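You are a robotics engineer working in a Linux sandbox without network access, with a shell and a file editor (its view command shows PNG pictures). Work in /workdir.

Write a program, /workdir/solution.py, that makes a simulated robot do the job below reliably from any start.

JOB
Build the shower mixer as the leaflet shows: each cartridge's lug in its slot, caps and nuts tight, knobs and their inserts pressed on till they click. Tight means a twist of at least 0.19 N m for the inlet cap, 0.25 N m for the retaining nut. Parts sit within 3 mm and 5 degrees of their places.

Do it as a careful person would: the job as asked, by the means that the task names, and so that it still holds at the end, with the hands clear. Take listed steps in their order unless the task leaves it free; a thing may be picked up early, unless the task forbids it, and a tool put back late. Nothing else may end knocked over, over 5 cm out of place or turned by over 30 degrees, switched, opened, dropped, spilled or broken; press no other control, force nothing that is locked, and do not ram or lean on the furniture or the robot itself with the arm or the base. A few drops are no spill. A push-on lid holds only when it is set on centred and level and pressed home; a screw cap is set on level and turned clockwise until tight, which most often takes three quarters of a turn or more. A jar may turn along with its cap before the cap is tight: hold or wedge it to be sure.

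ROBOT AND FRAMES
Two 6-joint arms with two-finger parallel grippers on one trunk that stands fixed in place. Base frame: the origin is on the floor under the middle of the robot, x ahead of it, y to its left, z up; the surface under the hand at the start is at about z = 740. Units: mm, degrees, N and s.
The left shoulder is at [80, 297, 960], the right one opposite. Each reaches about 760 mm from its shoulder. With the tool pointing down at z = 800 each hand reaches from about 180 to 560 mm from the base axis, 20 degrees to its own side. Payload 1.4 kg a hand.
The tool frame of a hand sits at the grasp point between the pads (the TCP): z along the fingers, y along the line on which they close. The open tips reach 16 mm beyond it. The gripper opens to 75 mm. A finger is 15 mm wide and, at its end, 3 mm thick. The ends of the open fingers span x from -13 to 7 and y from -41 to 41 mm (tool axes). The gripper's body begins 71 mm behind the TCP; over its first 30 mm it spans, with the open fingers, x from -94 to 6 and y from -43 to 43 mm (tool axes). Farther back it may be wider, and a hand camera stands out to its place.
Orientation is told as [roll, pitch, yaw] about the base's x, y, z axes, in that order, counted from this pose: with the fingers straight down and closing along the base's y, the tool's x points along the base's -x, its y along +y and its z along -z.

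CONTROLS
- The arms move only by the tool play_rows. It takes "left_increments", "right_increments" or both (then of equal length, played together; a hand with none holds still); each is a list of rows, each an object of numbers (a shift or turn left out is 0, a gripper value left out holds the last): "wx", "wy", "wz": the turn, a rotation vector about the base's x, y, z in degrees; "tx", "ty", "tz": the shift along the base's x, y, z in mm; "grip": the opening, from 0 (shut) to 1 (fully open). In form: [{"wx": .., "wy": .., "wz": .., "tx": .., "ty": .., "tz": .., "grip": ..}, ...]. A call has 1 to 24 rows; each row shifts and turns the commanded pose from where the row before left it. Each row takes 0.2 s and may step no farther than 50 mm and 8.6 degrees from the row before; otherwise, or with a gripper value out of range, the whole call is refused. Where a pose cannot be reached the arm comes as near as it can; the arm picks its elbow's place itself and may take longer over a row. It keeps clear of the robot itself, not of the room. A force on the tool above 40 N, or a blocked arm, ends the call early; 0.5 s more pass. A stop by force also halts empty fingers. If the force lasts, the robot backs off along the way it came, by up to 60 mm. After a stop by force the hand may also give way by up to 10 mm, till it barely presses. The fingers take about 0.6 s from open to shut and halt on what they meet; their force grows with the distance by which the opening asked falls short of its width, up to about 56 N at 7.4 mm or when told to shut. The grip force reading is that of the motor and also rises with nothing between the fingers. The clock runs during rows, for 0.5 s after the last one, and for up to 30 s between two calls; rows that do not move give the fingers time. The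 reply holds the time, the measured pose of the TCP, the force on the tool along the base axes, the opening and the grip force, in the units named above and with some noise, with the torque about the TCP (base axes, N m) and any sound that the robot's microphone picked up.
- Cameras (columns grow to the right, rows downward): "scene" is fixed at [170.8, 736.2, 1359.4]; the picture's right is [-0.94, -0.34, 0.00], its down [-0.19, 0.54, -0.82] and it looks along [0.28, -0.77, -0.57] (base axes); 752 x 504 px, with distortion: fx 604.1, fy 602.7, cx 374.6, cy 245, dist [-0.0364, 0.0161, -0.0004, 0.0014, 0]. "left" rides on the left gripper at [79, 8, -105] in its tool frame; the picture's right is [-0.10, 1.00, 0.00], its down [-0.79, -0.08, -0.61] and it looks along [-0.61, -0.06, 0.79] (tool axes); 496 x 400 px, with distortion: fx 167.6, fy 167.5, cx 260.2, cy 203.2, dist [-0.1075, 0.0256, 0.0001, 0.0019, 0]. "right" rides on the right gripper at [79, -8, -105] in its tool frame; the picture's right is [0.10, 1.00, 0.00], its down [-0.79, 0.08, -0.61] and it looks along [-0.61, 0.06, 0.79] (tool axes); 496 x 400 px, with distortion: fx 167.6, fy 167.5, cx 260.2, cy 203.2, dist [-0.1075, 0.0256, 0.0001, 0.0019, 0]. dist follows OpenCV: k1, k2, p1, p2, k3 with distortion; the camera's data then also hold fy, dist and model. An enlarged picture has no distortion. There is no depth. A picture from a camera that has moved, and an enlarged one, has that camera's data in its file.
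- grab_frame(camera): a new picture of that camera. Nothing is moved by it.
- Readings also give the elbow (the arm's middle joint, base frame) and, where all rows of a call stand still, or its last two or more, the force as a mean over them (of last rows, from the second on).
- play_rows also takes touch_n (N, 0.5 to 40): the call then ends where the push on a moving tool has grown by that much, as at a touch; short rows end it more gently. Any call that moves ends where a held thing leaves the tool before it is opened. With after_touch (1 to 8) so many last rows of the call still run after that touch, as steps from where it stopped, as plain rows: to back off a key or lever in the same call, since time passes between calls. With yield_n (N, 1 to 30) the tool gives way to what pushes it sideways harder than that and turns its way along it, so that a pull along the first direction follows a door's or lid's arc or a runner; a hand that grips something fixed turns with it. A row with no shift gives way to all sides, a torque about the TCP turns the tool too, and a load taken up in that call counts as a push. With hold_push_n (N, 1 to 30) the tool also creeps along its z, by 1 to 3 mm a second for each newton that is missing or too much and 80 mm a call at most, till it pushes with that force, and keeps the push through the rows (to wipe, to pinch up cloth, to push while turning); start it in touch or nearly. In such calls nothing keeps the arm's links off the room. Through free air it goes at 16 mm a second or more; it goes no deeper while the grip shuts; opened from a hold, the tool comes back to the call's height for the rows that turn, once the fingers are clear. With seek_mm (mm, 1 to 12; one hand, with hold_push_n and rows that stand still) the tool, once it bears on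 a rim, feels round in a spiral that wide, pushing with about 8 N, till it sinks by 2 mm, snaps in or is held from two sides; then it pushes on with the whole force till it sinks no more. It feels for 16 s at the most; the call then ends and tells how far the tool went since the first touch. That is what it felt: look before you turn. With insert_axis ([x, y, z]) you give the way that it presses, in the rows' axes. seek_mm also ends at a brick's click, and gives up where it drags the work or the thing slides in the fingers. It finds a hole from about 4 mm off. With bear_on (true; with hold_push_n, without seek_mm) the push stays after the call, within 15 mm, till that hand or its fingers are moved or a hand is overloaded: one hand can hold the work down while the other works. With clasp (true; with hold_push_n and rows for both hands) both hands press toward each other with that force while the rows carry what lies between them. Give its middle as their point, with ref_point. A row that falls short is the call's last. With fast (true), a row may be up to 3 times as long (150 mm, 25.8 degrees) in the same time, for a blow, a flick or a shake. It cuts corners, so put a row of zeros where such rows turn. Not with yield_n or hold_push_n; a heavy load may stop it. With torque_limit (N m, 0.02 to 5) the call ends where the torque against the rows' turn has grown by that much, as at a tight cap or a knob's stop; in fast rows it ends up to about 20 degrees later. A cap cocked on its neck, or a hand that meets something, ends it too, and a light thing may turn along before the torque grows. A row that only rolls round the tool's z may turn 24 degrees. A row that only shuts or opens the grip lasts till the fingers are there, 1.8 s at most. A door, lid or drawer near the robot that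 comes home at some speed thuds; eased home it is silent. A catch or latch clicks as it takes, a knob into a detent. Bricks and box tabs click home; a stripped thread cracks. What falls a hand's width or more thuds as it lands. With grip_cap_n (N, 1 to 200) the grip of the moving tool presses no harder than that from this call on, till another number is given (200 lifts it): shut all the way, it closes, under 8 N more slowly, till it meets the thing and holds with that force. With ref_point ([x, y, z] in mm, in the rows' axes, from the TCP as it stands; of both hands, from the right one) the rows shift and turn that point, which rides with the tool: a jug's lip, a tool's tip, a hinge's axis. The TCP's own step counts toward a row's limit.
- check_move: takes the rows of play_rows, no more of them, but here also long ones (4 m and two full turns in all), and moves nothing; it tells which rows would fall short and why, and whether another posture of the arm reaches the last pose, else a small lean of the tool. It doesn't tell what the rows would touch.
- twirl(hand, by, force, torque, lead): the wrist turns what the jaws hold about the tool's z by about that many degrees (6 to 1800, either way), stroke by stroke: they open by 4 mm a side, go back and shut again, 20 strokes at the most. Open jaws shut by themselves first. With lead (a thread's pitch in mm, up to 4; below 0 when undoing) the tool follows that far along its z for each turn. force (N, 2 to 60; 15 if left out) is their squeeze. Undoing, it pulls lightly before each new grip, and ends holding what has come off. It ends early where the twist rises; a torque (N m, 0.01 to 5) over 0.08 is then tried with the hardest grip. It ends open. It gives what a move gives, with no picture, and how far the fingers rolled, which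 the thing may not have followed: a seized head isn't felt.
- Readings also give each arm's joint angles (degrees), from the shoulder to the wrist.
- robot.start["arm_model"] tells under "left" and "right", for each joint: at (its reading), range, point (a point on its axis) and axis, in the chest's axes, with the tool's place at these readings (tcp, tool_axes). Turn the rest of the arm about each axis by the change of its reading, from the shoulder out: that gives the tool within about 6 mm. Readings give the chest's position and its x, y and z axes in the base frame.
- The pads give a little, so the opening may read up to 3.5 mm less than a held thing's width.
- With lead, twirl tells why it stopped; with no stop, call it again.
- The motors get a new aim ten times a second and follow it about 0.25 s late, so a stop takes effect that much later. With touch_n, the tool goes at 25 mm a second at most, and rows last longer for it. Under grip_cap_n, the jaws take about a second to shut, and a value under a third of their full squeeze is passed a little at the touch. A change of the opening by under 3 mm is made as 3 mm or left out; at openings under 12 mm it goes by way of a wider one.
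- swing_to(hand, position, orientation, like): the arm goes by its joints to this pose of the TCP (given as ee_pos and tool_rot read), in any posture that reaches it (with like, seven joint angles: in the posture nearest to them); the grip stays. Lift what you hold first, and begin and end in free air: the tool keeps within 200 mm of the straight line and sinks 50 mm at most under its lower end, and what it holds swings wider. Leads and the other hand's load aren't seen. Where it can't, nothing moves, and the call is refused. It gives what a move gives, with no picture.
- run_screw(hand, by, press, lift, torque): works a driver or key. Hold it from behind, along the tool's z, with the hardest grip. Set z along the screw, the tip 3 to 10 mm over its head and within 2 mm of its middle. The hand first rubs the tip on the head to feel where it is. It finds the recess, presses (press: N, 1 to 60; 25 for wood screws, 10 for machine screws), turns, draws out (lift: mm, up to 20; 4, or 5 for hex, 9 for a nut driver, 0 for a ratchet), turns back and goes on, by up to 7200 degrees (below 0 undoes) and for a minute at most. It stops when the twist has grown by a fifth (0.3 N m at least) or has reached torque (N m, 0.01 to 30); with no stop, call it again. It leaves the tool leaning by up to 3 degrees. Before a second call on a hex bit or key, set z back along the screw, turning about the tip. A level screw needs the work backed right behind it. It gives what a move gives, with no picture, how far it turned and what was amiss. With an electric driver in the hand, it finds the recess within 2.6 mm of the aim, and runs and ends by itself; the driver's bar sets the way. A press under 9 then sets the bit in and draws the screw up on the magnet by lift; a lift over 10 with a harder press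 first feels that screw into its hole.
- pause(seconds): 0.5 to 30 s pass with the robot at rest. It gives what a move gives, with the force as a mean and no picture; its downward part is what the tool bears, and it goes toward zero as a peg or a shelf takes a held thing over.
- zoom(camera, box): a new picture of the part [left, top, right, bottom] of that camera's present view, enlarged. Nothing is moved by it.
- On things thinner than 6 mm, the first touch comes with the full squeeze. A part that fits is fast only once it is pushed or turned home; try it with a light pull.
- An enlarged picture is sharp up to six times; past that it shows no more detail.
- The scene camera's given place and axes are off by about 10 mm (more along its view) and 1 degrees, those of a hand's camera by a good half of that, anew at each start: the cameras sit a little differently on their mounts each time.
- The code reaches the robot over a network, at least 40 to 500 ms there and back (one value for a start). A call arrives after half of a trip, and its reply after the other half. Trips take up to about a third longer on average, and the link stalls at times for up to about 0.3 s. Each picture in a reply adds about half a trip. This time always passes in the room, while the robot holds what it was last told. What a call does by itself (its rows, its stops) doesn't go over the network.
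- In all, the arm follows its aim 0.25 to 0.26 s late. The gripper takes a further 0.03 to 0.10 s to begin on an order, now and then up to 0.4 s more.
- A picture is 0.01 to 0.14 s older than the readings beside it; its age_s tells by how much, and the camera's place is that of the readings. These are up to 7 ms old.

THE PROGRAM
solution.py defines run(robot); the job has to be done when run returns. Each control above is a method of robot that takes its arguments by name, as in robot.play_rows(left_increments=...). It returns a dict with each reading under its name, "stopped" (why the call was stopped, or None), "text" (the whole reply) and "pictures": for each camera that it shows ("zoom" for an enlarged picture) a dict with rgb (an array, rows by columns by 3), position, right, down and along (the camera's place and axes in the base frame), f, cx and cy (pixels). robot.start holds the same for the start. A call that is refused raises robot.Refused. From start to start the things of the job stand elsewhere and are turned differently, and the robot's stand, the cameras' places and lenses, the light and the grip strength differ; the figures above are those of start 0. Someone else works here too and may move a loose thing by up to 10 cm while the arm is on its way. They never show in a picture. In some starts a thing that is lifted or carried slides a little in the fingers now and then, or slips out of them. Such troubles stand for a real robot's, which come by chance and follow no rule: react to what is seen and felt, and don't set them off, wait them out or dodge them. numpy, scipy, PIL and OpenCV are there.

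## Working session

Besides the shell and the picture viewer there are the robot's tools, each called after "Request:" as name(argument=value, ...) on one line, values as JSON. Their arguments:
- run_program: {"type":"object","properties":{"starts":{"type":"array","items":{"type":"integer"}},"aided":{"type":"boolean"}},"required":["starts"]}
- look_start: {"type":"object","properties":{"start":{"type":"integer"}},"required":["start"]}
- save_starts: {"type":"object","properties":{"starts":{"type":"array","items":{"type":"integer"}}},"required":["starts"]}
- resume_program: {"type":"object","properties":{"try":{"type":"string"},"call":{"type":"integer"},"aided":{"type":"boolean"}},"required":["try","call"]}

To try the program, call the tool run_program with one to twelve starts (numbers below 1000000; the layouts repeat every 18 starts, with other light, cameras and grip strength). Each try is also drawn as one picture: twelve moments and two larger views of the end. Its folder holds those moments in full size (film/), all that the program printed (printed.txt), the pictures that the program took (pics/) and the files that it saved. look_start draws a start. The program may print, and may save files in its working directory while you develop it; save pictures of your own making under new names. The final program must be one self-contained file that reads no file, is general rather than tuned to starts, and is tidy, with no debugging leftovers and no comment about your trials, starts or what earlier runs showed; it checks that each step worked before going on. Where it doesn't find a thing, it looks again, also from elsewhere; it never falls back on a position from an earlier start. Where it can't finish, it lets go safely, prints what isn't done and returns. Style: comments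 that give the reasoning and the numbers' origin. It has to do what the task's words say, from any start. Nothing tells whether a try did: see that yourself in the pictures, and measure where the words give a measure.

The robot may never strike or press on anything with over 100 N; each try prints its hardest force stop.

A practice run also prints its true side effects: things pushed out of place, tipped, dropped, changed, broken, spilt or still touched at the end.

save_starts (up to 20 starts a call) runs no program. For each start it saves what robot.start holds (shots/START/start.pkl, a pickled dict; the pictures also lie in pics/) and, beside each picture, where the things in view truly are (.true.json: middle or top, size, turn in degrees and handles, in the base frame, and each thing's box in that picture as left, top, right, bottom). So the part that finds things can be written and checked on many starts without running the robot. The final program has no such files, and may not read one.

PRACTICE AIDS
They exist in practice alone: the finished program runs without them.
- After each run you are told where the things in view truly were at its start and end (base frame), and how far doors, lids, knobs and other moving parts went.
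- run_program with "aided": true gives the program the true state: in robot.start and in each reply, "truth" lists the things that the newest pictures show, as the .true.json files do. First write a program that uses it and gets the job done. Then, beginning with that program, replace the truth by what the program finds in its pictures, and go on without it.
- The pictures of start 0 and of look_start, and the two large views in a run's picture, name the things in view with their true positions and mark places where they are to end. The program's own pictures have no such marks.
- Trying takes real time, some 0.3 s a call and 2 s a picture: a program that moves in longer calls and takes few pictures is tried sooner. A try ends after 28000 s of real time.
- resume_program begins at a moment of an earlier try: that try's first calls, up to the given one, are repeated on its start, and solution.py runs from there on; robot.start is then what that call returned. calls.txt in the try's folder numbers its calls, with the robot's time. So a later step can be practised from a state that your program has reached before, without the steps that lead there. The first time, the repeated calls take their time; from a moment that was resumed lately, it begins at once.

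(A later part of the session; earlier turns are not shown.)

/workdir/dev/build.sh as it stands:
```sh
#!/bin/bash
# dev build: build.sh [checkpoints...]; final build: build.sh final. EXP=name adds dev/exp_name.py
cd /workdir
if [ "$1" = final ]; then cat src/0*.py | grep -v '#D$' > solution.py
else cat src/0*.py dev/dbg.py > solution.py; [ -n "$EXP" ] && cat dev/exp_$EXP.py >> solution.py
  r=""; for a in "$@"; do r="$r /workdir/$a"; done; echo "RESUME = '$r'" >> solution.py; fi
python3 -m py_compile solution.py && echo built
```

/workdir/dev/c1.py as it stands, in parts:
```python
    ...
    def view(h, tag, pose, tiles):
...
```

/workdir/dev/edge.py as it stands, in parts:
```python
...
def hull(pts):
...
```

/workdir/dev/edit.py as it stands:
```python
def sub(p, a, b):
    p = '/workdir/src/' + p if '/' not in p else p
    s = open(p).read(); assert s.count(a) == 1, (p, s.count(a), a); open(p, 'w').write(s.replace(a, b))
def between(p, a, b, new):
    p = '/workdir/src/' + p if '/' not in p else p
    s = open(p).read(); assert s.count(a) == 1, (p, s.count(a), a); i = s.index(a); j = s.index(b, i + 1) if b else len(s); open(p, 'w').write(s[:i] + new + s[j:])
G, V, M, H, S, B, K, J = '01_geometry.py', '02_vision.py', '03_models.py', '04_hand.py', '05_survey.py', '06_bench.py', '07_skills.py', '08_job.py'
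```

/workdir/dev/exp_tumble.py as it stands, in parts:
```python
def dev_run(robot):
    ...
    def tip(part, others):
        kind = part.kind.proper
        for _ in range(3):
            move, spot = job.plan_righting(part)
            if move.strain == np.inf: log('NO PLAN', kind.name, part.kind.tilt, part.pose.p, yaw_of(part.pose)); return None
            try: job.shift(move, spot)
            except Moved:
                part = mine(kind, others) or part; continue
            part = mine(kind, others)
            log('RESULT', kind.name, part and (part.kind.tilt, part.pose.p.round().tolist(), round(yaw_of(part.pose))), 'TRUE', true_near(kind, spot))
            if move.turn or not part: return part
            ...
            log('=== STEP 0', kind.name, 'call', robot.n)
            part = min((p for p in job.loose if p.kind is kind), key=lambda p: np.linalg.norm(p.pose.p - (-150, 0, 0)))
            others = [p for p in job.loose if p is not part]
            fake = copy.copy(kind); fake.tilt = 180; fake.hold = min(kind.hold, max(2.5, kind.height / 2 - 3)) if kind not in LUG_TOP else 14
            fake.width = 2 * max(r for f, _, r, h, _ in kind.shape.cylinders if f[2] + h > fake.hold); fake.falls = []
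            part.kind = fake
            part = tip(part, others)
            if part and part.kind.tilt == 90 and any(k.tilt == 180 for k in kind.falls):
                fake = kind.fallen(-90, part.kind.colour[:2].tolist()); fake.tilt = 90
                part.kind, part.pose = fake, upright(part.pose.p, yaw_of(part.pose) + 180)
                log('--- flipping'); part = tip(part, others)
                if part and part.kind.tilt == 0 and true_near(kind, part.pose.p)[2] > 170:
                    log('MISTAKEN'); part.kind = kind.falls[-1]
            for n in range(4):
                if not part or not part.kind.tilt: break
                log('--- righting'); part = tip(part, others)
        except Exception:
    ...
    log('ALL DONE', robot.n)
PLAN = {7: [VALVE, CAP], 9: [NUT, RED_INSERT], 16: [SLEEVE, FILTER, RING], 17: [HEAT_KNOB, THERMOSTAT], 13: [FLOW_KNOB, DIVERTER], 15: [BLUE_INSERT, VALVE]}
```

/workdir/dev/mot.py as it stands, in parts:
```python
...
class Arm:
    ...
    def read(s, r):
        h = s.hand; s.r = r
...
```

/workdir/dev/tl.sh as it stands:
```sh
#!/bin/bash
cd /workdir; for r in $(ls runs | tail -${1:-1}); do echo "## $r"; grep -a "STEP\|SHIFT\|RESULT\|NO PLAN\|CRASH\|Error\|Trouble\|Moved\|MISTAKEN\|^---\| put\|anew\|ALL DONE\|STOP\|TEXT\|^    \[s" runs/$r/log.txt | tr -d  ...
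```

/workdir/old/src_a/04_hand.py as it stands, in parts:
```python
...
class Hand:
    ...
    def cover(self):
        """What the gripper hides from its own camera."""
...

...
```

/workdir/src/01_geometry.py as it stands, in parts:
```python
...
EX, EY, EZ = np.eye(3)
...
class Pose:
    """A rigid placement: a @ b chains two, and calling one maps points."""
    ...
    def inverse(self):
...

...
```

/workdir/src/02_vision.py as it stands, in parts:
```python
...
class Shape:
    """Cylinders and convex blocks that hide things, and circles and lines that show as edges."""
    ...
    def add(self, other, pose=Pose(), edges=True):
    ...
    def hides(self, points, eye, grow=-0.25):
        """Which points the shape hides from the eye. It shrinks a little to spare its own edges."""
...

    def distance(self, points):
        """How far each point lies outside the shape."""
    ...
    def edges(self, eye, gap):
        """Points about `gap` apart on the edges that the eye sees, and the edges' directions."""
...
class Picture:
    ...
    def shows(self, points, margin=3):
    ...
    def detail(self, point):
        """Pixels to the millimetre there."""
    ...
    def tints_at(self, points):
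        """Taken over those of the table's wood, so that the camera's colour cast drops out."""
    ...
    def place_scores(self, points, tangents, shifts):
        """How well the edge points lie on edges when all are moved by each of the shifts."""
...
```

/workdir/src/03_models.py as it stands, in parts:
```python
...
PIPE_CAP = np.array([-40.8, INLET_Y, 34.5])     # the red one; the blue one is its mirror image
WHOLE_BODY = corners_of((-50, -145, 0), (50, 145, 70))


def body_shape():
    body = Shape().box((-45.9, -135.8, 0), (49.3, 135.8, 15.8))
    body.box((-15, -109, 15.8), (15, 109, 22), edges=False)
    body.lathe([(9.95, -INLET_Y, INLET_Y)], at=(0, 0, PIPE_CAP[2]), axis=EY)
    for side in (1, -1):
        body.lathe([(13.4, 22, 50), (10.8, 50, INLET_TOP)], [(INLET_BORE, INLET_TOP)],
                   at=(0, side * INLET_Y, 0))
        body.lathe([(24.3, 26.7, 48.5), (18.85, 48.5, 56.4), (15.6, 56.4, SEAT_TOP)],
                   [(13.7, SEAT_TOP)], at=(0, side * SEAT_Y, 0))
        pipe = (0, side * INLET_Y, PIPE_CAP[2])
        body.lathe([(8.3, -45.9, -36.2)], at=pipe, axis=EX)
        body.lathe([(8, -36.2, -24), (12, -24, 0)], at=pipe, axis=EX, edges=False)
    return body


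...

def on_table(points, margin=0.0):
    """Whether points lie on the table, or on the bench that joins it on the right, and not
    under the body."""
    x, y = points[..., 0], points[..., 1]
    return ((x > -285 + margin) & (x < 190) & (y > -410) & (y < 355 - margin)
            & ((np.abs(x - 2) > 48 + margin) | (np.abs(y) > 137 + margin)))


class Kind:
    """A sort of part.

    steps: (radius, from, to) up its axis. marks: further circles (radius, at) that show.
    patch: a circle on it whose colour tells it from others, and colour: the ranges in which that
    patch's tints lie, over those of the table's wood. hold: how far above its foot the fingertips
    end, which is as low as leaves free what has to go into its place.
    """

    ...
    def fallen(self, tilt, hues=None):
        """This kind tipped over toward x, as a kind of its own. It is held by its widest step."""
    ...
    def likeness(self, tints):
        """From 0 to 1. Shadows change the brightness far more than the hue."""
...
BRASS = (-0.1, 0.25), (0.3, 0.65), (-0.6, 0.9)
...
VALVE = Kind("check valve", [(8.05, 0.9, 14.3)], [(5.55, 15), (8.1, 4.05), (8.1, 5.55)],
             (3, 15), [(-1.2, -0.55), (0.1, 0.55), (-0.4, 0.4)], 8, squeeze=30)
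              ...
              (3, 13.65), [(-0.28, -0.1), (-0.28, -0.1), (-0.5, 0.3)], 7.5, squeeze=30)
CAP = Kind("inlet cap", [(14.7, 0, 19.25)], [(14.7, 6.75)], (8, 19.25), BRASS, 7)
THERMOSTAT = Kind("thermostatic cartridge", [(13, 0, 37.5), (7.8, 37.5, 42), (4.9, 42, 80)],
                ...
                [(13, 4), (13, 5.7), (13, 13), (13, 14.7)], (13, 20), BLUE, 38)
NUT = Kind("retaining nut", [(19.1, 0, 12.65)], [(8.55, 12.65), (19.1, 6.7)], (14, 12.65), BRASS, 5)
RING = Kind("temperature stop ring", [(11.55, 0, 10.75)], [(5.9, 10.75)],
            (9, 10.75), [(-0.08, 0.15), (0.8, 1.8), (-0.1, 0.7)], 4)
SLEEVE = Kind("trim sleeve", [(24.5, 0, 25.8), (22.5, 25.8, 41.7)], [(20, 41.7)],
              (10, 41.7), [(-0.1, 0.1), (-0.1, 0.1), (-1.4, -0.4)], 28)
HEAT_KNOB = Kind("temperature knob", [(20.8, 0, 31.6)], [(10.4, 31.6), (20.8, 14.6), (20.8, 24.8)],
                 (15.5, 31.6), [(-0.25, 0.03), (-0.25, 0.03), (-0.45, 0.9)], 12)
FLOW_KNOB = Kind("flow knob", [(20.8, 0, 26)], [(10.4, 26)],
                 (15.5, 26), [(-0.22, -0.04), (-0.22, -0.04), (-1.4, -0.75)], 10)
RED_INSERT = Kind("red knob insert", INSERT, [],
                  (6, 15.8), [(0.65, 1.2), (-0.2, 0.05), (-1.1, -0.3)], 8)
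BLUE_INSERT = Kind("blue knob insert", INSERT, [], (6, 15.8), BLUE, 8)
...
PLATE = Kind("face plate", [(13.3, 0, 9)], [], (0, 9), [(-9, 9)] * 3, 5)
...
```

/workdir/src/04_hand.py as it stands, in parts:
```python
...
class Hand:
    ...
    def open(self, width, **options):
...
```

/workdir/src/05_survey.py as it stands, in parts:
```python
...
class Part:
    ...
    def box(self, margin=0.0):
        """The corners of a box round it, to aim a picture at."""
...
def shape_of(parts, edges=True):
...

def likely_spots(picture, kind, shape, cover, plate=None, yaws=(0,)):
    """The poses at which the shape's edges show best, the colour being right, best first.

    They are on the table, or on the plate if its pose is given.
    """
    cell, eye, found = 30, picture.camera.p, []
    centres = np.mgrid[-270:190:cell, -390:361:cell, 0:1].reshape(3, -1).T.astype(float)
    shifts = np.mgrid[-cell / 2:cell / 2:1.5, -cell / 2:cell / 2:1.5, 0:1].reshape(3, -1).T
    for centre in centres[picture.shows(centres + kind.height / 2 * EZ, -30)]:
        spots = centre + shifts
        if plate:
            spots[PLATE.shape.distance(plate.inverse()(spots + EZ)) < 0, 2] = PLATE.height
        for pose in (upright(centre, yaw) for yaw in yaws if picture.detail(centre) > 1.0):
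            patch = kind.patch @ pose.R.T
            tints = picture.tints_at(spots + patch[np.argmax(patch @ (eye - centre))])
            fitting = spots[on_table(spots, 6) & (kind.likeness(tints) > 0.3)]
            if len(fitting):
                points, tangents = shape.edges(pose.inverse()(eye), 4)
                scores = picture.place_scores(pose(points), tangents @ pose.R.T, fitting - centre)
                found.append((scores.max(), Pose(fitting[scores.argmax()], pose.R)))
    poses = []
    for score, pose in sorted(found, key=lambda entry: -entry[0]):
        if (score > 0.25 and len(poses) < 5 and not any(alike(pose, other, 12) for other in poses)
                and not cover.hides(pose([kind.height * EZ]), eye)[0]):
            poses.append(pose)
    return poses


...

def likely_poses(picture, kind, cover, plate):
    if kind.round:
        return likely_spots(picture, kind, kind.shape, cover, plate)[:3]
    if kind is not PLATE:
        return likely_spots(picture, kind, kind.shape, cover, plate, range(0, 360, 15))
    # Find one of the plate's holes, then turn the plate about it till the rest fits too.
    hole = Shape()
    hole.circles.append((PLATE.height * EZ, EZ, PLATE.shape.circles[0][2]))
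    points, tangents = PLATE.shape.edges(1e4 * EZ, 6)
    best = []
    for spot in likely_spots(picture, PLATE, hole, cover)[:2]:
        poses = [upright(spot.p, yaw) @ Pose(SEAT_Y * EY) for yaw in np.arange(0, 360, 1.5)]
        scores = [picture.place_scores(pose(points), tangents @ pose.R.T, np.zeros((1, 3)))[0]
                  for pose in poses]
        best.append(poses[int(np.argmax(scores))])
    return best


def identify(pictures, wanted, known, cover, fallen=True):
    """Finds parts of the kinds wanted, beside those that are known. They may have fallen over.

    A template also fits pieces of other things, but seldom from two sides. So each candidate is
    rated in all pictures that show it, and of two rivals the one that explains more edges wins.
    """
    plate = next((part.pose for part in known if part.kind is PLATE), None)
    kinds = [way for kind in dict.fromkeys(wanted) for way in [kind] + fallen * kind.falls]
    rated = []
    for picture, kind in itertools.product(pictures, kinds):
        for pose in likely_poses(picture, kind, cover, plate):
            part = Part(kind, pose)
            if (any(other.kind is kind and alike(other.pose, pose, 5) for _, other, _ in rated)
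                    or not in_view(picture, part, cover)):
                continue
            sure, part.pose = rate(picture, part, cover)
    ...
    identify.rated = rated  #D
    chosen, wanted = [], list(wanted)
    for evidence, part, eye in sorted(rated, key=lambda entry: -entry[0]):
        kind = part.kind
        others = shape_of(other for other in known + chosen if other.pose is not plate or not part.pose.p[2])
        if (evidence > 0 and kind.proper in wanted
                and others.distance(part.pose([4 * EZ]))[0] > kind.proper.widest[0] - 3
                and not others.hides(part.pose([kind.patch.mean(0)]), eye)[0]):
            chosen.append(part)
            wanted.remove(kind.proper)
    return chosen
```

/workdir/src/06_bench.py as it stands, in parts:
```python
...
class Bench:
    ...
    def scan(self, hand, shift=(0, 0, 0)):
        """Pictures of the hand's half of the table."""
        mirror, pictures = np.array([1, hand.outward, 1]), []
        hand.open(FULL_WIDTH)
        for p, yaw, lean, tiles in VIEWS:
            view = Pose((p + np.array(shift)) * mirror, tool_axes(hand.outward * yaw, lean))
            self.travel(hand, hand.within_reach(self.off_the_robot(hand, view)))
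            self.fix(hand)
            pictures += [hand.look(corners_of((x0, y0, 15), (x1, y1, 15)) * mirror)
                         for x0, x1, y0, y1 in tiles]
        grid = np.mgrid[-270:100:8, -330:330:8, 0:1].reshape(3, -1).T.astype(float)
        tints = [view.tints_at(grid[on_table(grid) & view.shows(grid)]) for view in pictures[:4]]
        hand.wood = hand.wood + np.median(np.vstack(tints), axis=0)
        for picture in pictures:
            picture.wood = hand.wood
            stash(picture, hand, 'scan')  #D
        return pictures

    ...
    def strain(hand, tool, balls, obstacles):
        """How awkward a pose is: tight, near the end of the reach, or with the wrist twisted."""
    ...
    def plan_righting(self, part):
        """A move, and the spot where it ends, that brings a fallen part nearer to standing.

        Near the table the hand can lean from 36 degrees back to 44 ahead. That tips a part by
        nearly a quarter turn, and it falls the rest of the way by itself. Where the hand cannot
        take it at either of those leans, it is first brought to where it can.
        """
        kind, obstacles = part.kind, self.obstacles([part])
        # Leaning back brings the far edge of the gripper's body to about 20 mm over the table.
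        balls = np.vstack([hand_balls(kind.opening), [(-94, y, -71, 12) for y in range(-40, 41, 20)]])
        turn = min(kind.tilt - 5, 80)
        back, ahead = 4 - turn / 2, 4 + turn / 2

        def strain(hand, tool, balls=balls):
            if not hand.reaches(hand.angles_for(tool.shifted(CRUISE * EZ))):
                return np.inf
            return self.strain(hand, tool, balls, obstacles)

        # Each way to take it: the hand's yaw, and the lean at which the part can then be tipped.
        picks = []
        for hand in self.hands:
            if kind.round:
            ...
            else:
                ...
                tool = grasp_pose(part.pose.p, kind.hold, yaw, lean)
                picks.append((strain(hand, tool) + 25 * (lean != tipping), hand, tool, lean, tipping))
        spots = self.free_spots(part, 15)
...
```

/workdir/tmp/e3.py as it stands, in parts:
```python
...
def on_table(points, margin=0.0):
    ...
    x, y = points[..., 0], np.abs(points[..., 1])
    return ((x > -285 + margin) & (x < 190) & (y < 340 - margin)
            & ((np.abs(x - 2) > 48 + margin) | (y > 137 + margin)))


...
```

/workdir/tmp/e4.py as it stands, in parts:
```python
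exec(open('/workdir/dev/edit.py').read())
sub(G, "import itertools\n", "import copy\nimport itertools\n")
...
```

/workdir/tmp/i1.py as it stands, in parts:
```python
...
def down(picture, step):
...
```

```bash
cd /workdir && cat > tmp/e.py <<'EOF'
exec(open('/workdir/dev/edit.py').read())
sub(M, "(y < 355 - margin)", "(y < 340 - margin)")
sub(M, "[(14.7, 6.75)], (8, 19.25)", "[(14.7, 6.75), (11.4, 0)], (8, 19.25)")
sub(M, '''NUT = Kind("retaining nut", [(19.1, 0, 12.65)], [(8.55, 12.65), (19.1, 6.7)], (14, 12.65), BRASS, 5)''',
 '''NUT = Kind("retaining nut", [(19.1, 0, 12.65)], [(8.55, 12.65), (19.1, 6.7), (16.1, 0)],
           (14, 12.65), BRASS, 5)''')
sub(M, "[(5.9, 10.75)],", "[(5.9, 10.75), (5.9, 0)],")
sub(M, "[(20, 41.7)],", "[(20, 41.7), (20, 0)],")
sub(M, '''HEAT_KNOB = Kind("temperature knob", [(20.8, 0, 31.6)], [(10.4, 31.6), (20.8, 14.6), (20.8, 24.8)],
''', '''HEAT_KNOB = Kind("temperature knob", [(20.8, 0, 31.6)],
                 [(10.4, 31.6), (20.8, 14.6), (20.8, 24.8), (5.8, 0)],
''')
sub(M, "[(10.4, 26)],", "[(10.4, 26), (5.8, 0)],")
sub(M, '''def body_shape():
    body = Shape().box((-45.9, -135.8, 0), (49.3, 135.8, 15.8))
    body.box((-15, -109, 15.8), (15, 109, 22), edges=False)
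''', '''def body_shape():
    body = Shape().add(BOARD).box((-15, -109, BOARD_TOP), (15, 109, 22), edges=False)
''')
sub(M, '''WHOLE_BODY = corners_of''', '''BOARD_TOP = 15.8
BOARD = Shape().box((-45.9, -135.8, 0), (49.3, 135.8, BOARD_TOP))       # the body is screwed to it
WHOLE_BODY = corners_of''')
between(M, "def on_table(", "class Kind", '''def on_table(points):
    """Whether points lie over the table, or over the bench that joins it on the right."""
    x, y = points[..., 0], points[..., 1]
    return (x > -280) & (x < 190) & (y > -410) & (y < 334)


''')
sub(B, "grid[on_table(grid) & view.shows(grid)]", "grid[view.shows(grid)]")
sub(B, '''        grid = np.mgrid[-270:100:8, -330:330:8, 0:1].reshape(3, -1).T.astype(float)
''', '''        grid = np.mgrid[-270:100:8, -330:330:8, 0:1].reshape(3, -1).T.astype(float)
        grid = grid[BOARD.distance(grid) > 2]
''')
between(S, "def likely_spots(", "    poses = []\n", '''def likely_spots(picture, kind, shape, cover, ledges=(), yaws=(0,)):
    """The poses at which the shape's edges show best, the colour being right, best first.

    They are on the table, or on one of the `ledges`: low things, each a shape and its height.
    """
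    cell, eye, found = 30, picture.camera.p, []
    centres = np.mgrid[-270:190:cell, -390:331:cell, 0:1].reshape(3, -1).T.astype(float)
    shifts = np.mgrid[-cell / 2:cell / 2:1.5, -cell / 2:cell / 2:1.5, 0:1].reshape(3, -1).T
    size = min(kind.proper.widest[0], kind.height / 2)
    for centre in centres[picture.shows(centres + kind.height / 2 * EZ, -30)]:
        spots = centre + shifts
        for ledge, height in ledges:
            spots[ledge.distance(spots + EZ) < 0, 2] = height
        spots = spots[on_table(spots) & (cover.distance(spots + size * EZ) > size - 1)]
        for pose in (upright(centre, yaw) for yaw in yaws if len(spots) and picture.detail(centre) > 1):
            patch = kind.patch @ pose.R.T
            tints = picture.tints_at(spots + patch[np.argmax(patch @ (eye - centre))])
            fitting = spots[kind.likeness(tints) > 0.3]
            if len(fitting):
                points, tangents = shape.edges(pose.inverse()(eye), 4)
                scores = picture.place_scores(pose(points), tangents @ pose.R.T, fitting - centre)
                found.append((scores.max(), Pose(fitting[scores.argmax()], pose.R)))
''')
sub(S, '''def likely_poses(picture, kind, cover, plate):
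    if kind.round:
        return likely_spots(picture, kind, kind.shape, cover, plate)[:3]
    if kind is not PLATE:
        return likely_spots(picture, kind, kind.shape, cover, plate, range(0, 360, 15))
''', '''def likely_poses(picture, kind, cover, ledges):
    if kind.round:
        return likely_spots(picture, kind, kind.shape, cover, ledges)[:3]
    if kind is not PLATE:
        return likely_spots(picture, kind, kind.shape, cover, ledges, range(0, 360, 15))
''')
sub(S, '''    plate = next((part.pose for part in known if part.kind is PLATE), None)
''', '''    ledges = [(shape_of([part]), PLATE.height) for part in known if part.kind is PLATE]
    ledges += [(BOARD, BOARD_TOP)] * fallen
''')
sub(S, "likely_poses(picture, kind, cover, plate):\n            part", "likely_poses(picture, kind, cover, ledges):\n            part")
between(S, "        kind = part.kind\n        others", "            chosen.append(part)", '''        kind, others = part.kind, shape_of(known + chosen)
        middle = kind.hull.mean(0)
        inside = np.vstack([middle + share * (kind.hull - middle) for share in (0.1, 0.4, 0.7)])
        if (evidence > 0 and kind.proper in wanted and others.distance(part.pose(inside)).min() > 0
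                and not others.hides(part.pose([kind.patch.mean(0)]), eye)[0]):
''')
sub(B, '''        Near the table the hand can lean from 36 degrees back to 44 ahead. That tips a part by
        nearly a quarter turn, and it falls the rest of the way by itself. Where the hand cannot
        take it at either of those leans, it is first brought to where it can.
''', '''        Near the table the hand can lean from 36 degrees back to 44 ahead. That tips a part by
        nearly a quarter turn, and it falls the rest of the way by itself. A lying part needs less
        than one that is upside down. Where the hand cannot take it at either end of that swing,
        it is first brought to where it can.
''')
sub(B, '''        turn = min(kind.tilt - 5, 80)
        back, ahead = 4 - turn / 2, 4 + turn / 2
''', '''        back, ahead = {57: (-15, 35), 90: (-26, 44), 180: (-36, 44)}[kind.tilt]
''')
sub(B, "picks.append((strain(hand, tool) + 25 * (lean != tipping), hand, tool, lean, tipping))",
 "penalty = 25 if lean != tipping else 10 if lean < -30 else 0\n                picks.append((strain(hand, tool) + penalty, hand, tool, lean, tipping))")
sub('/workdir/dev/exp_tumble.py', "fake = kind.fallen(-90, part.kind.colour[:2].tolist()); fake.tilt = 90", "fake = kind.fallen(-90, part.kind.colour[:2].tolist()); fake.tilt = 180 if kind in (RED_INSERT, BLUE_INSERT) else 90")
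sub('/workdir/dev/exp_tumble.py', "PLAN = {7: [VALVE, CAP], 9: [NUT, RED_INSERT],", "PLAN = {7: [CAP], 9: [NUT, RED_INSERT],")
EOF
python3 tmp/e.py && grep -n "on_table" src/*.py | cut -c1-120; python3 tmp/t60.py 055_start10 055_start6 055_start11 054_start3 055_start17 && EXP=tumble dev/build.sh $(for s in 7 9 16 17 13 15; do echo runs/055_start$s/ck0.pkl; done)
```

```text
src/03_models.py:37:def on_table(points):
src/05_survey.py:143:        spots = spots[on_table(spots) & (cover.distance(spots + size * EZ) > size - 1)]
leaflet 26.82 [116.0, -12.0, 0.0] -0.0
055_start10 18 18 234 [('inlet fil', 0.68, [-111.0, -138.0]), ('inlet fil', 0.66, [-145.0, 240.0]), ('check val', 0.55, [34.0, 183.0])]
leaflet 33.67 [113.0, 63.0, 0.0] -0.0
055_start6 18 19 245 [('inlet fil', 0.71, [21.0, 230.0]), ('inlet fil', 0.61, [-236.0, -240.0])]
leaflet 40.69 [110.0, 84.0, 0.0] 6.0
055_start11 18 20 276 [('inlet fil', 0.72, [-196.0, 191.0]), ('flow knob', 0.53, [-207.0, -100.0]), ('inlet fil', 0.61, [-154.0, -269.0])]
leaflet 27.14 [110.0, 9.0, 0.0] -2.0
054_start3 18 18 276 [('temperatu', 0.57, [-158.0, 245.0]), ('inlet fil', 0.71, [-243.0, -42.0]), ('inlet fil', 0.7, [-95.0, 218.0]), ('flow knob', 0.56, [-99.0, -269.0])]
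leaflet 33.63 [113.0, -6.0, 0.0] -0.0
055_start17 18 20 276 [('diverter ', 0.56, [80.0, -35.0]), ('temperatu', 0.57, [-216.0, 185.0]), ('red knob ', 0.58, [-191.0, 97.0]), ('inlet fil', 0.63, [-112.0, -290.0]), ('inlet fil', 0.6, [-207.0, 136.0])]
built
```

Request:
resume_program(try="055_start17", call=50, aided=true)

```text
start 17: the program ran to its end; ended at 485 s after 247 calls; force stops 0; side effects: none; picture: runs/065_start17/film.png
truly, at the start (base frame, mm): check valve middle [474.0, 164.0, 748.0], turned -84.0 degrees; inlet filter middle [314.0, 127.0, 747.0], turned 173.0 degrees; check valve middle [417.0, 227.0, 748.0], turned -139.0 degrees; inlet filter middle [408.0, -297.0, 747.0], turned -84.0 degrees; thermostatic cartridge middle [366.0, 223.0, 780.0], turned 69.0 degrees; trim sleeve middle [515.0, 231.0, 761.0], turned 0.0 degrees; diverter cartridge middle [598.0, -46.0, 774.0], turned 169.0 degrees; trim sleeve middle [461.0, -255.0, 761.0], turned -98.0 degrees; temperature stop ring middle [417.0, 161.0, 745.0], turned -69.0 degrees; face plate middle [403.0, -11.0, 744.0], turned -83.0 degrees; inlet cap middle [324.0, -244.0, 750.0], turned 161.0 degrees; inlet cap middle [313.0, -25.0, 750.0], turned 107.0 degrees; retaining nut middle [642.0, 251.0, 746.0], turned -115.0 degrees; temperature knob middle [305.0, 176.0, 756.0], turned 90.0 degrees; knob insert middle [329.0, 84.0, 748.0], turned -4.0 degrees; retaining nut middle [626.0, -283.0, 746.0], turned -107.0 degrees
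truly, at the end (base frame, mm): check valve middle [474.0, 164.0, 748.0], turned -84.0 degrees; inlet filter middle [314.0, 127.0, 747.0], turned 173.0 degrees; check valve middle [417.0, 227.0, 748.0], turned -139.0 degrees; inlet filter middle [408.0, -297.0, 747.0], turned -84.0 degrees; thermostatic cartridge middle [389.0, -195.0, 780.0], turned 50.0 degrees; trim sleeve middle [515.0, 231.0, 761.0], turned 0.0 degrees; diverter cartridge middle [598.0, -46.0, 774.0], turned 169.0 degrees; trim sleeve middle [465.0, -257.0, 761.0], turned -98.0 degrees; temperature stop ring middle [417.0, 161.0, 745.0], turned -69.0 degrees; face plate middle [403.0, -11.0, 744.0], turned -83.0 degrees; inlet cap middle [324.0, -244.0, 750.0], turned 161.0 degrees; inlet cap middle [313.0, -25.0, 750.0], turned 107.0 degrees; retaining nut middle [642.0, 251.0, 746.0], turned -115.0 degrees; temperature knob middle [313.0, 258.0, 756.0], turned -43.0 degrees; knob insert middle [329.0, 84.0, 748.0], turned -4.0 degrees; retaining nut middle [626.0, -283.0, 746.0], turned -107.0 degrees
```

Request:
resume_program(try="055_start9", call=49, aided=true)

```text
start 9: the program ran to its end; ended at 250 s after 130 calls; force stops 0; side effects: none; picture: runs/066_start9/film.png
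truly, at the start (base frame, mm): check valve middle [285.0, 78.0, 748.0], turned 111.0 degrees; inlet filter middle [295.0, -85.0, 747.0], turned -57.0 degrees; check valve middle [307.0, -230.0, 748.0], turned 61.0 degrees; inlet filter middle [459.0, 32.0, 747.0], turned 93.0 degrees; thermostatic cartridge middle [364.0, 227.0, 780.0], turned 118.0 degrees; trim sleeve middle [629.0, 261.0, 761.0], turned -26.0 degrees; diverter cartridge middle [592.0, -52.0, 774.0], turned 140.0 degrees; trim sleeve middle [447.0, -300.0, 761.0], turned -39.0 degrees; temperature stop ring middle [554.0, 165.0, 745.0], turned -124.0 degrees; face plate middle [400.0, -10.0, 744.0], turned -90.0 degrees; inlet cap middle [321.0, -28.0, 750.0], turned 155.0 degrees; inlet cap middle [336.0, 165.0, 750.0], turned 125.0 degrees; retaining nut middle [453.0, 204.0, 746.0], turned -18.0 degrees; temperature knob middle [465.0, 276.0, 756.0], turned -172.0 degrees; knob insert middle [305.0, 237.0, 748.0], turned 60.0 degrees; retaining nut middle [404.0, -201.0, 746.0], turned 166.0 degrees
truly, at the end (base frame, mm): check valve middle [285.0, 78.0, 748.0], turned 111.0 degrees; inlet filter middle [295.0, -85.0, 747.0], turned -57.0 degrees; check valve middle [307.0, -230.0, 748.0], turned 61.0 degrees; inlet filter middle [459.0, 32.0, 747.0], turned 93.0 degrees; thermostatic cartridge middle [364.0, 227.0, 780.0], turned 118.0 degrees; trim sleeve middle [629.0, 261.0, 761.0], turned -26.0 degrees; diverter cartridge middle [592.0, -52.0, 774.0], turned 140.0 degrees; trim sleeve middle [450.0, -296.0, 761.0], turned -39.0 degrees; temperature stop ring middle [554.0, 165.0, 745.0], turned -124.0 degrees; face plate middle [400.0, -10.0, 744.0], turned -90.0 degrees; inlet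 cap middle [321.0, -28.0, 750.0], turned 155.0 degrees; inlet cap middle [336.0, 165.0, 750.0], turned 125.0 degrees; retaining nut middle [453.0, 204.0, 746.0], turned -18.0 degrees; temperature knob middle [465.0, 276.0, 756.0], turned -172.0 degrees; knob insert middle [354.0, -266.0, 748.0], turned -110.0 degrees; retaining nut middle [321.0, 34.0, 746.0], turned 95.0 degrees
```

Request:
resume_program(try="055_start7", call=49, aided=true)

```text
start 7: the program ran to its end; ended at 256 s after 134 calls; force stops 0; side effects: none; picture: runs/067_start7/film.png
truly, at the start (base frame, mm): check valve middle [307.0, 104.0, 748.0], turned 169.0 degrees; inlet filter middle [267.0, -23.0, 747.0], turned -123.0 degrees; check valve middle [491.0, 198.0, 748.0], turned 50.0 degrees; inlet filter middle [589.0, -147.0, 747.0], turned 56.0 degrees; thermostatic cartridge middle [388.0, 207.0, 780.0], turned -49.0 degrees; trim sleeve middle [317.0, 200.0, 761.0], turned -169.0 degrees; diverter cartridge middle [423.0, -130.0, 774.0], turned -119.0 degrees; trim sleeve middle [360.0, -318.0, 761.0], turned -3.0 degrees; temperature stop ring middle [470.0, 142.0, 745.0], turned 33.0 degrees; face plate middle [392.0, 40.0, 744.0], turned -92.0 degrees; inlet cap middle [541.0, -189.0, 750.0], turned 109.0 degrees; inlet cap middle [354.0, -124.0, 750.0], turned 120.0 degrees; retaining nut middle [661.0, 276.0, 746.0], turned 89.0 degrees; temperature knob middle [573.0, 227.0, 756.0], turned 154.0 degrees; knob insert middle [454.0, 249.0, 748.0], turned -106.0 degrees; retaining nut middle [406.0, -195.0, 746.0], turned 169.0 degrees
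truly, at the end (base frame, mm): check valve middle [307.0, 104.0, 748.0], turned 169.0 degrees; inlet filter middle [267.0, -23.0, 747.0], turned -123.0 degrees; check valve middle [491.0, 198.0, 748.0], turned 50.0 degrees; inlet filter middle [589.0, -147.0, 747.0], turned 56.0 degrees; thermostatic cartridge middle [388.0, 207.0, 780.0], turned -49.0 degrees; trim sleeve middle [317.0, 200.0, 761.0], turned -169.0 degrees; diverter cartridge middle [423.0, -130.0, 774.0], turned -119.0 degrees; trim sleeve middle [360.0, -318.0, 761.0], turned -3.0 degrees; temperature stop ring middle [470.0, 142.0, 745.0], turned 33.0 degrees; face plate middle [392.0, 40.0, 744.0], turned -92.0 degrees; inlet cap middle [541.0, -189.0, 750.0], turned 109.0 degrees; inlet cap middle [317.0, -152.0, 750.0], turned 149.0 degrees; retaining nut middle [661.0, 276.0, 746.0], turned 89.0 degrees; temperature knob middle [573.0, 227.0, 756.0], turned 154.0 degrees; knob insert middle [454.0, 249.0, 748.0], turned -106.0 degrees; retaining nut middle [406.0, -195.0, 746.0], turned 169.0 degrees
```

Request:
resume_program(try="055_start13", call=49, aided=true)

```text
start 13: the program ran to its end; ended at 429 s after 189 calls; force stops 0; side effects: none; picture: runs/068_start13/film.png
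truly, at the start (base frame, mm): check valve middle [332.0, -16.0, 748.0], turned 89.0 degrees; inlet filter middle [567.0, 209.0, 747.0], turned -12.0 degrees; check valve middle [471.0, -86.0, 748.0], turned -136.0 degrees; inlet filter middle [394.0, -156.0, 747.0], turned -35.0 degrees; thermostatic cartridge middle [451.0, 326.0, 780.0], turned 75.0 degrees; trim sleeve middle [625.0, 258.0, 761.0], turned 179.0 degrees; diverter cartridge middle [351.0, -213.0, 774.0], turned 59.0 degrees; trim sleeve middle [595.0, -151.0, 761.0], turned -153.0 degrees; temperature stop ring middle [428.0, 259.0, 745.0], turned 95.0 degrees; face plate middle [443.0, 89.0, 744.0], turned -95.0 degrees; inlet cap middle [343.0, 112.0, 750.0], turned -46.0 degrees; inlet cap middle [360.0, -59.0, 750.0], turned -162.0 degrees; retaining nut middle [359.0, 242.0, 746.0], turned 111.0 degrees; temperature knob middle [701.0, 313.0, 756.0], turned -47.0 degrees; knob insert middle [548.0, 296.0, 748.0], turned 120.0 degrees; retaining nut middle [637.0, -2.0, 746.0], turned 65.0 degrees
truly, at the end (base frame, mm): check valve middle [332.0, -16.0, 748.0], turned 89.0 degrees; inlet filter middle [567.0, 209.0, 747.0], turned -12.0 degrees; check valve middle [471.0, -86.0, 748.0], turned -136.0 degrees; inlet filter middle [394.0, -156.0, 747.0], turned -35.0 degrees; thermostatic cartridge middle [451.0, 326.0, 780.0], turned 75.0 degrees; trim sleeve middle [625.0, 258.0, 761.0], turned 179.0 degrees; diverter cartridge middle [488.0, -167.0, 774.0], turned 60.0 degrees; trim sleeve middle [595.0, -151.0, 761.0], turned -153.0 degrees; temperature stop ring middle [428.0, 259.0, 745.0], turned 95.0 degrees; face plate middle [443.0, 89.0, 744.0], turned -95.0 degrees; inlet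 cap middle [343.0, 112.0, 750.0], turned -46.0 degrees; inlet cap middle [360.0, -59.0, 750.0], turned -162.0 degrees; retaining nut middle [359.0, 242.0, 746.0], turned 111.0 degrees; temperature knob middle [701.0, 313.0, 756.0], turned -47.0 degrees; knob insert middle [548.0, 296.0, 748.0], turned 120.0 degrees; flow knob middle [392.0, 313.0, 753.0], turned -40.0 degrees
```

```bash
cd /workdir; dev/tl.sh 4 | grep -v "^ put\|^---"
```

```text
## 065_start17

=== STEP 0 temperature knob call 50
SHIFT temperature knob 180 [-216.14 185.31 -0.0] left 44 -80 -44.0 -82.09 7.42 [-215.0 195.0 0.0][s1][s2]
  seen anew temperature knob 90 0.48 [-204.55 183.36 0.0] -83.49[s3]
RESULT temperature knob (90 [-205.0 183.0 0.0] -83) TRUE ([-215.0 188.0 22.0] 6.0 90)
SHIFT temperature knob 90 [-204.55 183.36 0.0] right 30 0 96.51 58.06 28.12 [-170.0 -180.0 0.0][s4][s5]
RESULT temperature knob (90 [-171.0 -180.0 0.0] 58) TRUE ([-174.0 -182.0 21.0] -32.0 90)
SHIFT temperature knob 90 [-170.5 -180.22 0.0] right -26 70 57.85 15.73 0.62 [-125.0 -180.0 0.0][s6][s7]
  seen anew temperature knob 180 0.61 [-121.08 -177.86 0.0] -0.0[s8]
RESULT temperature knob (180 [-121.0 -178.0 0.0] 0) TRUE ([-126.0 -172.0 17.0] -106.0 180)
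SHIFT temperature knob 180 [-121.08 -177.86 0.0] left 44 -80 -54.1 -81.1 6.28 [-215.0 210.0 0.0][s9][s10]
  seen anew temperature knob 90 0.58 [-196.43 197.06 0.0] 100.13[s11]
RESULT temperature knob (90 [-196.0 197.0 0.0] 100) TRUE ([-205.0 201.0 22.0] -171.0 90)
SHIFT temperature knob 90 [-196.43 197.06 0.0] left 0 0 -79.87 -41.1 27.11 [-215.0 210.0 0.0]
  seen anew check valve 180 0.67 [-45.12 172.22 0.0] -0.0[s12]
SHIFT temperature knob 90 [-197.85 198.05 0.0] left 0 0 -81.43 -41.1 27.61 [-215.0 210.0 0.0][s13][s14]
RESULT temperature knob (90 [-217.0 211.0 0.0] 139) TRUE ([-223.0 211.0 22.0] -131.0 90)
SHIFT temperature knob 90 [-216.59 211.34 0.0] left 44 -70 -41.17 71.21 2.57 [-215.0 270.0 0.0][s15][s16][s17]
  seen anew temperature knob 0 0.55 [-208.45 269.41 0.0] -0.01[s18]
RESULT temperature knob (0 [-208.0 269.0 0.0] 0) TRUE ([-220.0 273.0 18.0] -43.0 0)
=== STEP 0 thermostatic cartridge call 235
SHIFT thermostatic cartridge 180 [-157.57 234.57 -0.0] right 44 -80 58.24 61.79 5.72 [-155.0 -270.0 0.0][s19][s20]
  seen anew thermostatic cartridge 90 0.65 [-156.0 -290.21 0.0] 61.91[s21]
RESULT thermostatic cartridge (90 [-156.0 -290.0 0.0] 62) TRUE ([-149.0 -265.0 11.0] 153.0 90)
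SHIFT thermostatic cartridge 90 [-156.0 -290.21 0.0] right -26 70 61.91 16.17 2.17 [-125.0 -180.0 0.0][s22][s23]
  seen anew thermostatic cartridge 0 0.68 [-133.17 -184.01 0.0] -0.0[s24]
RESULT thermostatic cartridge (0 [-133.0 -184.0 0.0] 0) TRUE ([-138.0 -179.0 40.0] 50.0 0)
ALL DONE 297

## 066_start9

=== STEP 0 retaining nut call 49
SHIFT retaining nut 180 [-118.72 -191.83 0.0] right 44 -80 13.16 -58.95 5.28 [-200.0 -270.0 0.0][s1][s2]
  seen anew retaining nut 180 0.73 [-175.2 -300.19 0.0] -0.0[s3]
RESULT retaining nut (180 [-175.0 -300.0 0.0] 0) TRUE ([-170.0 -299.0 8.0] -21.0 180)
SHIFT retaining nut 180 [-175.2 -300.19 0.0] right 44 -80 -3.04 -57.02 5.23 [-200.0 -270.0 0.0][s4][s5]
  seen anew retaining nut 90 0.71 [-189.71 -272.67 0.0] 128.54[s6]
RESULT retaining nut (90 [-190.0 -273.0 0.0] 129) TRUE ([-183.0 -273.0 21.0] -141.0 90)
SHIFT retaining nut 90 [-189.71 -272.67 0.0] left 44 -70 -51.46 -104.15 1.95 [-200.0 45.0 0.0][s7][s8]
  seen anew retaining nut 0 0.7 [-200.82 42.84 0.0] -0.0[s9]
RESULT retaining nut (0 [-201.0 43.0 0.0] 0) TRUE ([-202.0 45.0 7.0] 95.0 0)
=== STEP 0 red knob insert call 147
SHIFT red knob insert 180 [-216.93 247.98 0.0] right 44 -80 64.22 -57.09 5.27 [-170.0 -270.0 0.0][s10][s11]
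  seen anew red knob insert 0 0.63 [-169.96 -257.17 0.0] -0.0[s12]
RESULT red knob insert (0 [-170.0 -257.0 0.0] 0) TRUE ([-166.0 -254.0 6.0] -110.0 0)
ALL DONE 179

## 067_start7

=== STEP 0 inlet cap call 49
SHIFT inlet cap 180 [-165.83 -118.84 0.0] right 44 -80 26.81 93.21 5.65 [-215.0 -105.0 0.0][s1][s2]
  seen anew inlet cap 90 0.61 [-219.15 -99.85 0.0] 94.76[s3]
RESULT inlet cap (90 [-219.0 -100.0 0.0] 95) TRUE ([-217.0 -106.0 16.0] -176.0 90)
SHIFT inlet cap 90 [-219.15 -99.85 0.0] right 44 -70 94.76 47.05 4.35 [-215.0 -150.0 0.0][s4][s5][s6]
  seen anew inlet cap 180 0.7 [-207.59 -146.21 0.0] -0.0[s7]
RESULT inlet cap (180 [-208.0 -146.0 0.0] 0) TRUE ([-204.0 -151.0 11.0] 156.0 180)
SHIFT inlet cap 180 [-207.59 -146.21 0.0] right 44 -80 47.13 94.45 6.07 [-215.0 -105.0 0.0][s8][s9]
  seen anew inlet cap 90 0.64 [-219.25 -97.59 0.0] -85.33[s10]
RESULT inlet cap (90 [-219.0 -98.0 0.0] -85) TRUE ([-216.0 -103.0 16.0] -175.0 90)
SHIFT inlet cap 90 [-219.25 -97.59 0.0] right 44 -70 94.67 47.36 4.21 [-215.0 -150.0 0.0][s11][s12]
  seen anew inlet cap 0 0.73 [-206.08 -142.8 0.0] 0.0[s13]
RESULT inlet cap (0 [-206.0 -143.0 0.0] 0) TRUE ([-201.0 -146.0 11.0] 149.0 0)
ALL DONE 183

## 068_start13

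=== STEP 0 flow knob call 49
SHIFT flow knob 180 [-63.14 -243.95 -0.0] right 44 -80 32.82 103.29 9.1 [-125.0 -180.0 0.0][s1][s2]
  seen anew flow knob 90 0.72 [-115.67 -179.16 0.0] 102.45[s3]
RESULT flow knob (90 [-116.0 -179.0 0.0] 102) TRUE None
SHIFT flow knob 90 [-115.67 -179.16 0.0] right -26 70 -77.55 -2.39 4.31 [-80.0 -210.0 0.0][s4][s5]
  seen anew flow knob 180 0.7 [-69.28 -210.97 0.0] 0.0[s6]
RESULT flow knob (180 [-69.0 -211.0 0.0] 0) TRUE None
SHIFT flow knob 180 [-69.28 -210.97 0.0] left 44 -80 -46.49 -57.11 5.77 [-185.0 270.0 0.0][s7][s8]
  seen anew flow knob 90 0.68 [-185.37 262.48 0.0] 124.37[s9]
RESULT flow knob (90 [-185.0 262.0 0.0] 124) TRUE None
SHIFT flow knob 90 [-185.37 262.48 0.0] left 44 -70 -55.63 -57.07 6.67 [-185.0 270.0 0.0][s10][s11]
  seen anew flow knob 0 0.69 [-178.97 274.99 0.0] 0.0[s12]
RESULT flow knob (0 [-179.0 275.0 0.0] 0) TRUE None
=== STEP 0 diverter cartridge call 170
SHIFT diverter cartridge 180 [-219.85 -265.21 -0.0] right 44 -80 15.26 54.15 2.67 [-215.0 -270.0 0.0][s13][s14]
  seen anew diverter cartridge 90 0.7 [-221.12 -286.67 0.0] 52.35[s15]
RESULT diverter cartridge (90 [-221.0 -287.0 0.0] 52) TRUE ([-198.0 -264.0 11.0] 143.0 90)
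SHIFT diverter cartridge 90 [-221.12 -286.67 0.0] right -26 70 52.35 17.82 0.5 [-80.0 -210.0 0.0][s16][s17]
  seen anew diverter cartridge 0 0.72 [-83.76 -208.54 0.0] 0.0[s18]
  seen anew blue knob insert 0 0.65 [-63.13 -253.88 0.0] -0.0[s19]
RESULT diverter cartridge (0 [-84.0 -209.0 0.0] 0) TRUE ([-75.0 -204.0 34.0] 60.0 0)
ALL DONE 238
```

```bash
cd /workdir && grep -a -B4 "check valve 180" runs/065_start17/log.txt | cut -c1-150; python3 - <<'EOF'
import cv2, numpy as np
ims = [cv2.imread('/workdir/runs/%s/s%03d.jpg' % a) for a in (('065_start17', 12), ('065_start17', 3), ('065_start17', 10), ('067_start7', 8), ('066_start9', 4), ('068_start13', 7))]
ims = [cv2.resize(i, (400, 320)) for i in ims]
cv2.imwrite('/workdir/tmp/m.png', np.vstack([np.hstack(ims[i:i+3]) for i in (0, 3)]))
EOF
```

```text
--- righting
SHIFT temperature knob 90 [-196.43, 197.06, 0.0] left 0 0 -79.87 -41.1 27.11 [-215.0, 210.0, 0.0]
  gone? check valve 0.33 [-45.64, 174.54, -0.0]
  gone? temperature stop ring 0.0 [-98.03, 179.33, 0.0]
  seen anew check valve 180 0.67 [-45.12, 172.22, 0.0] -0.0
```

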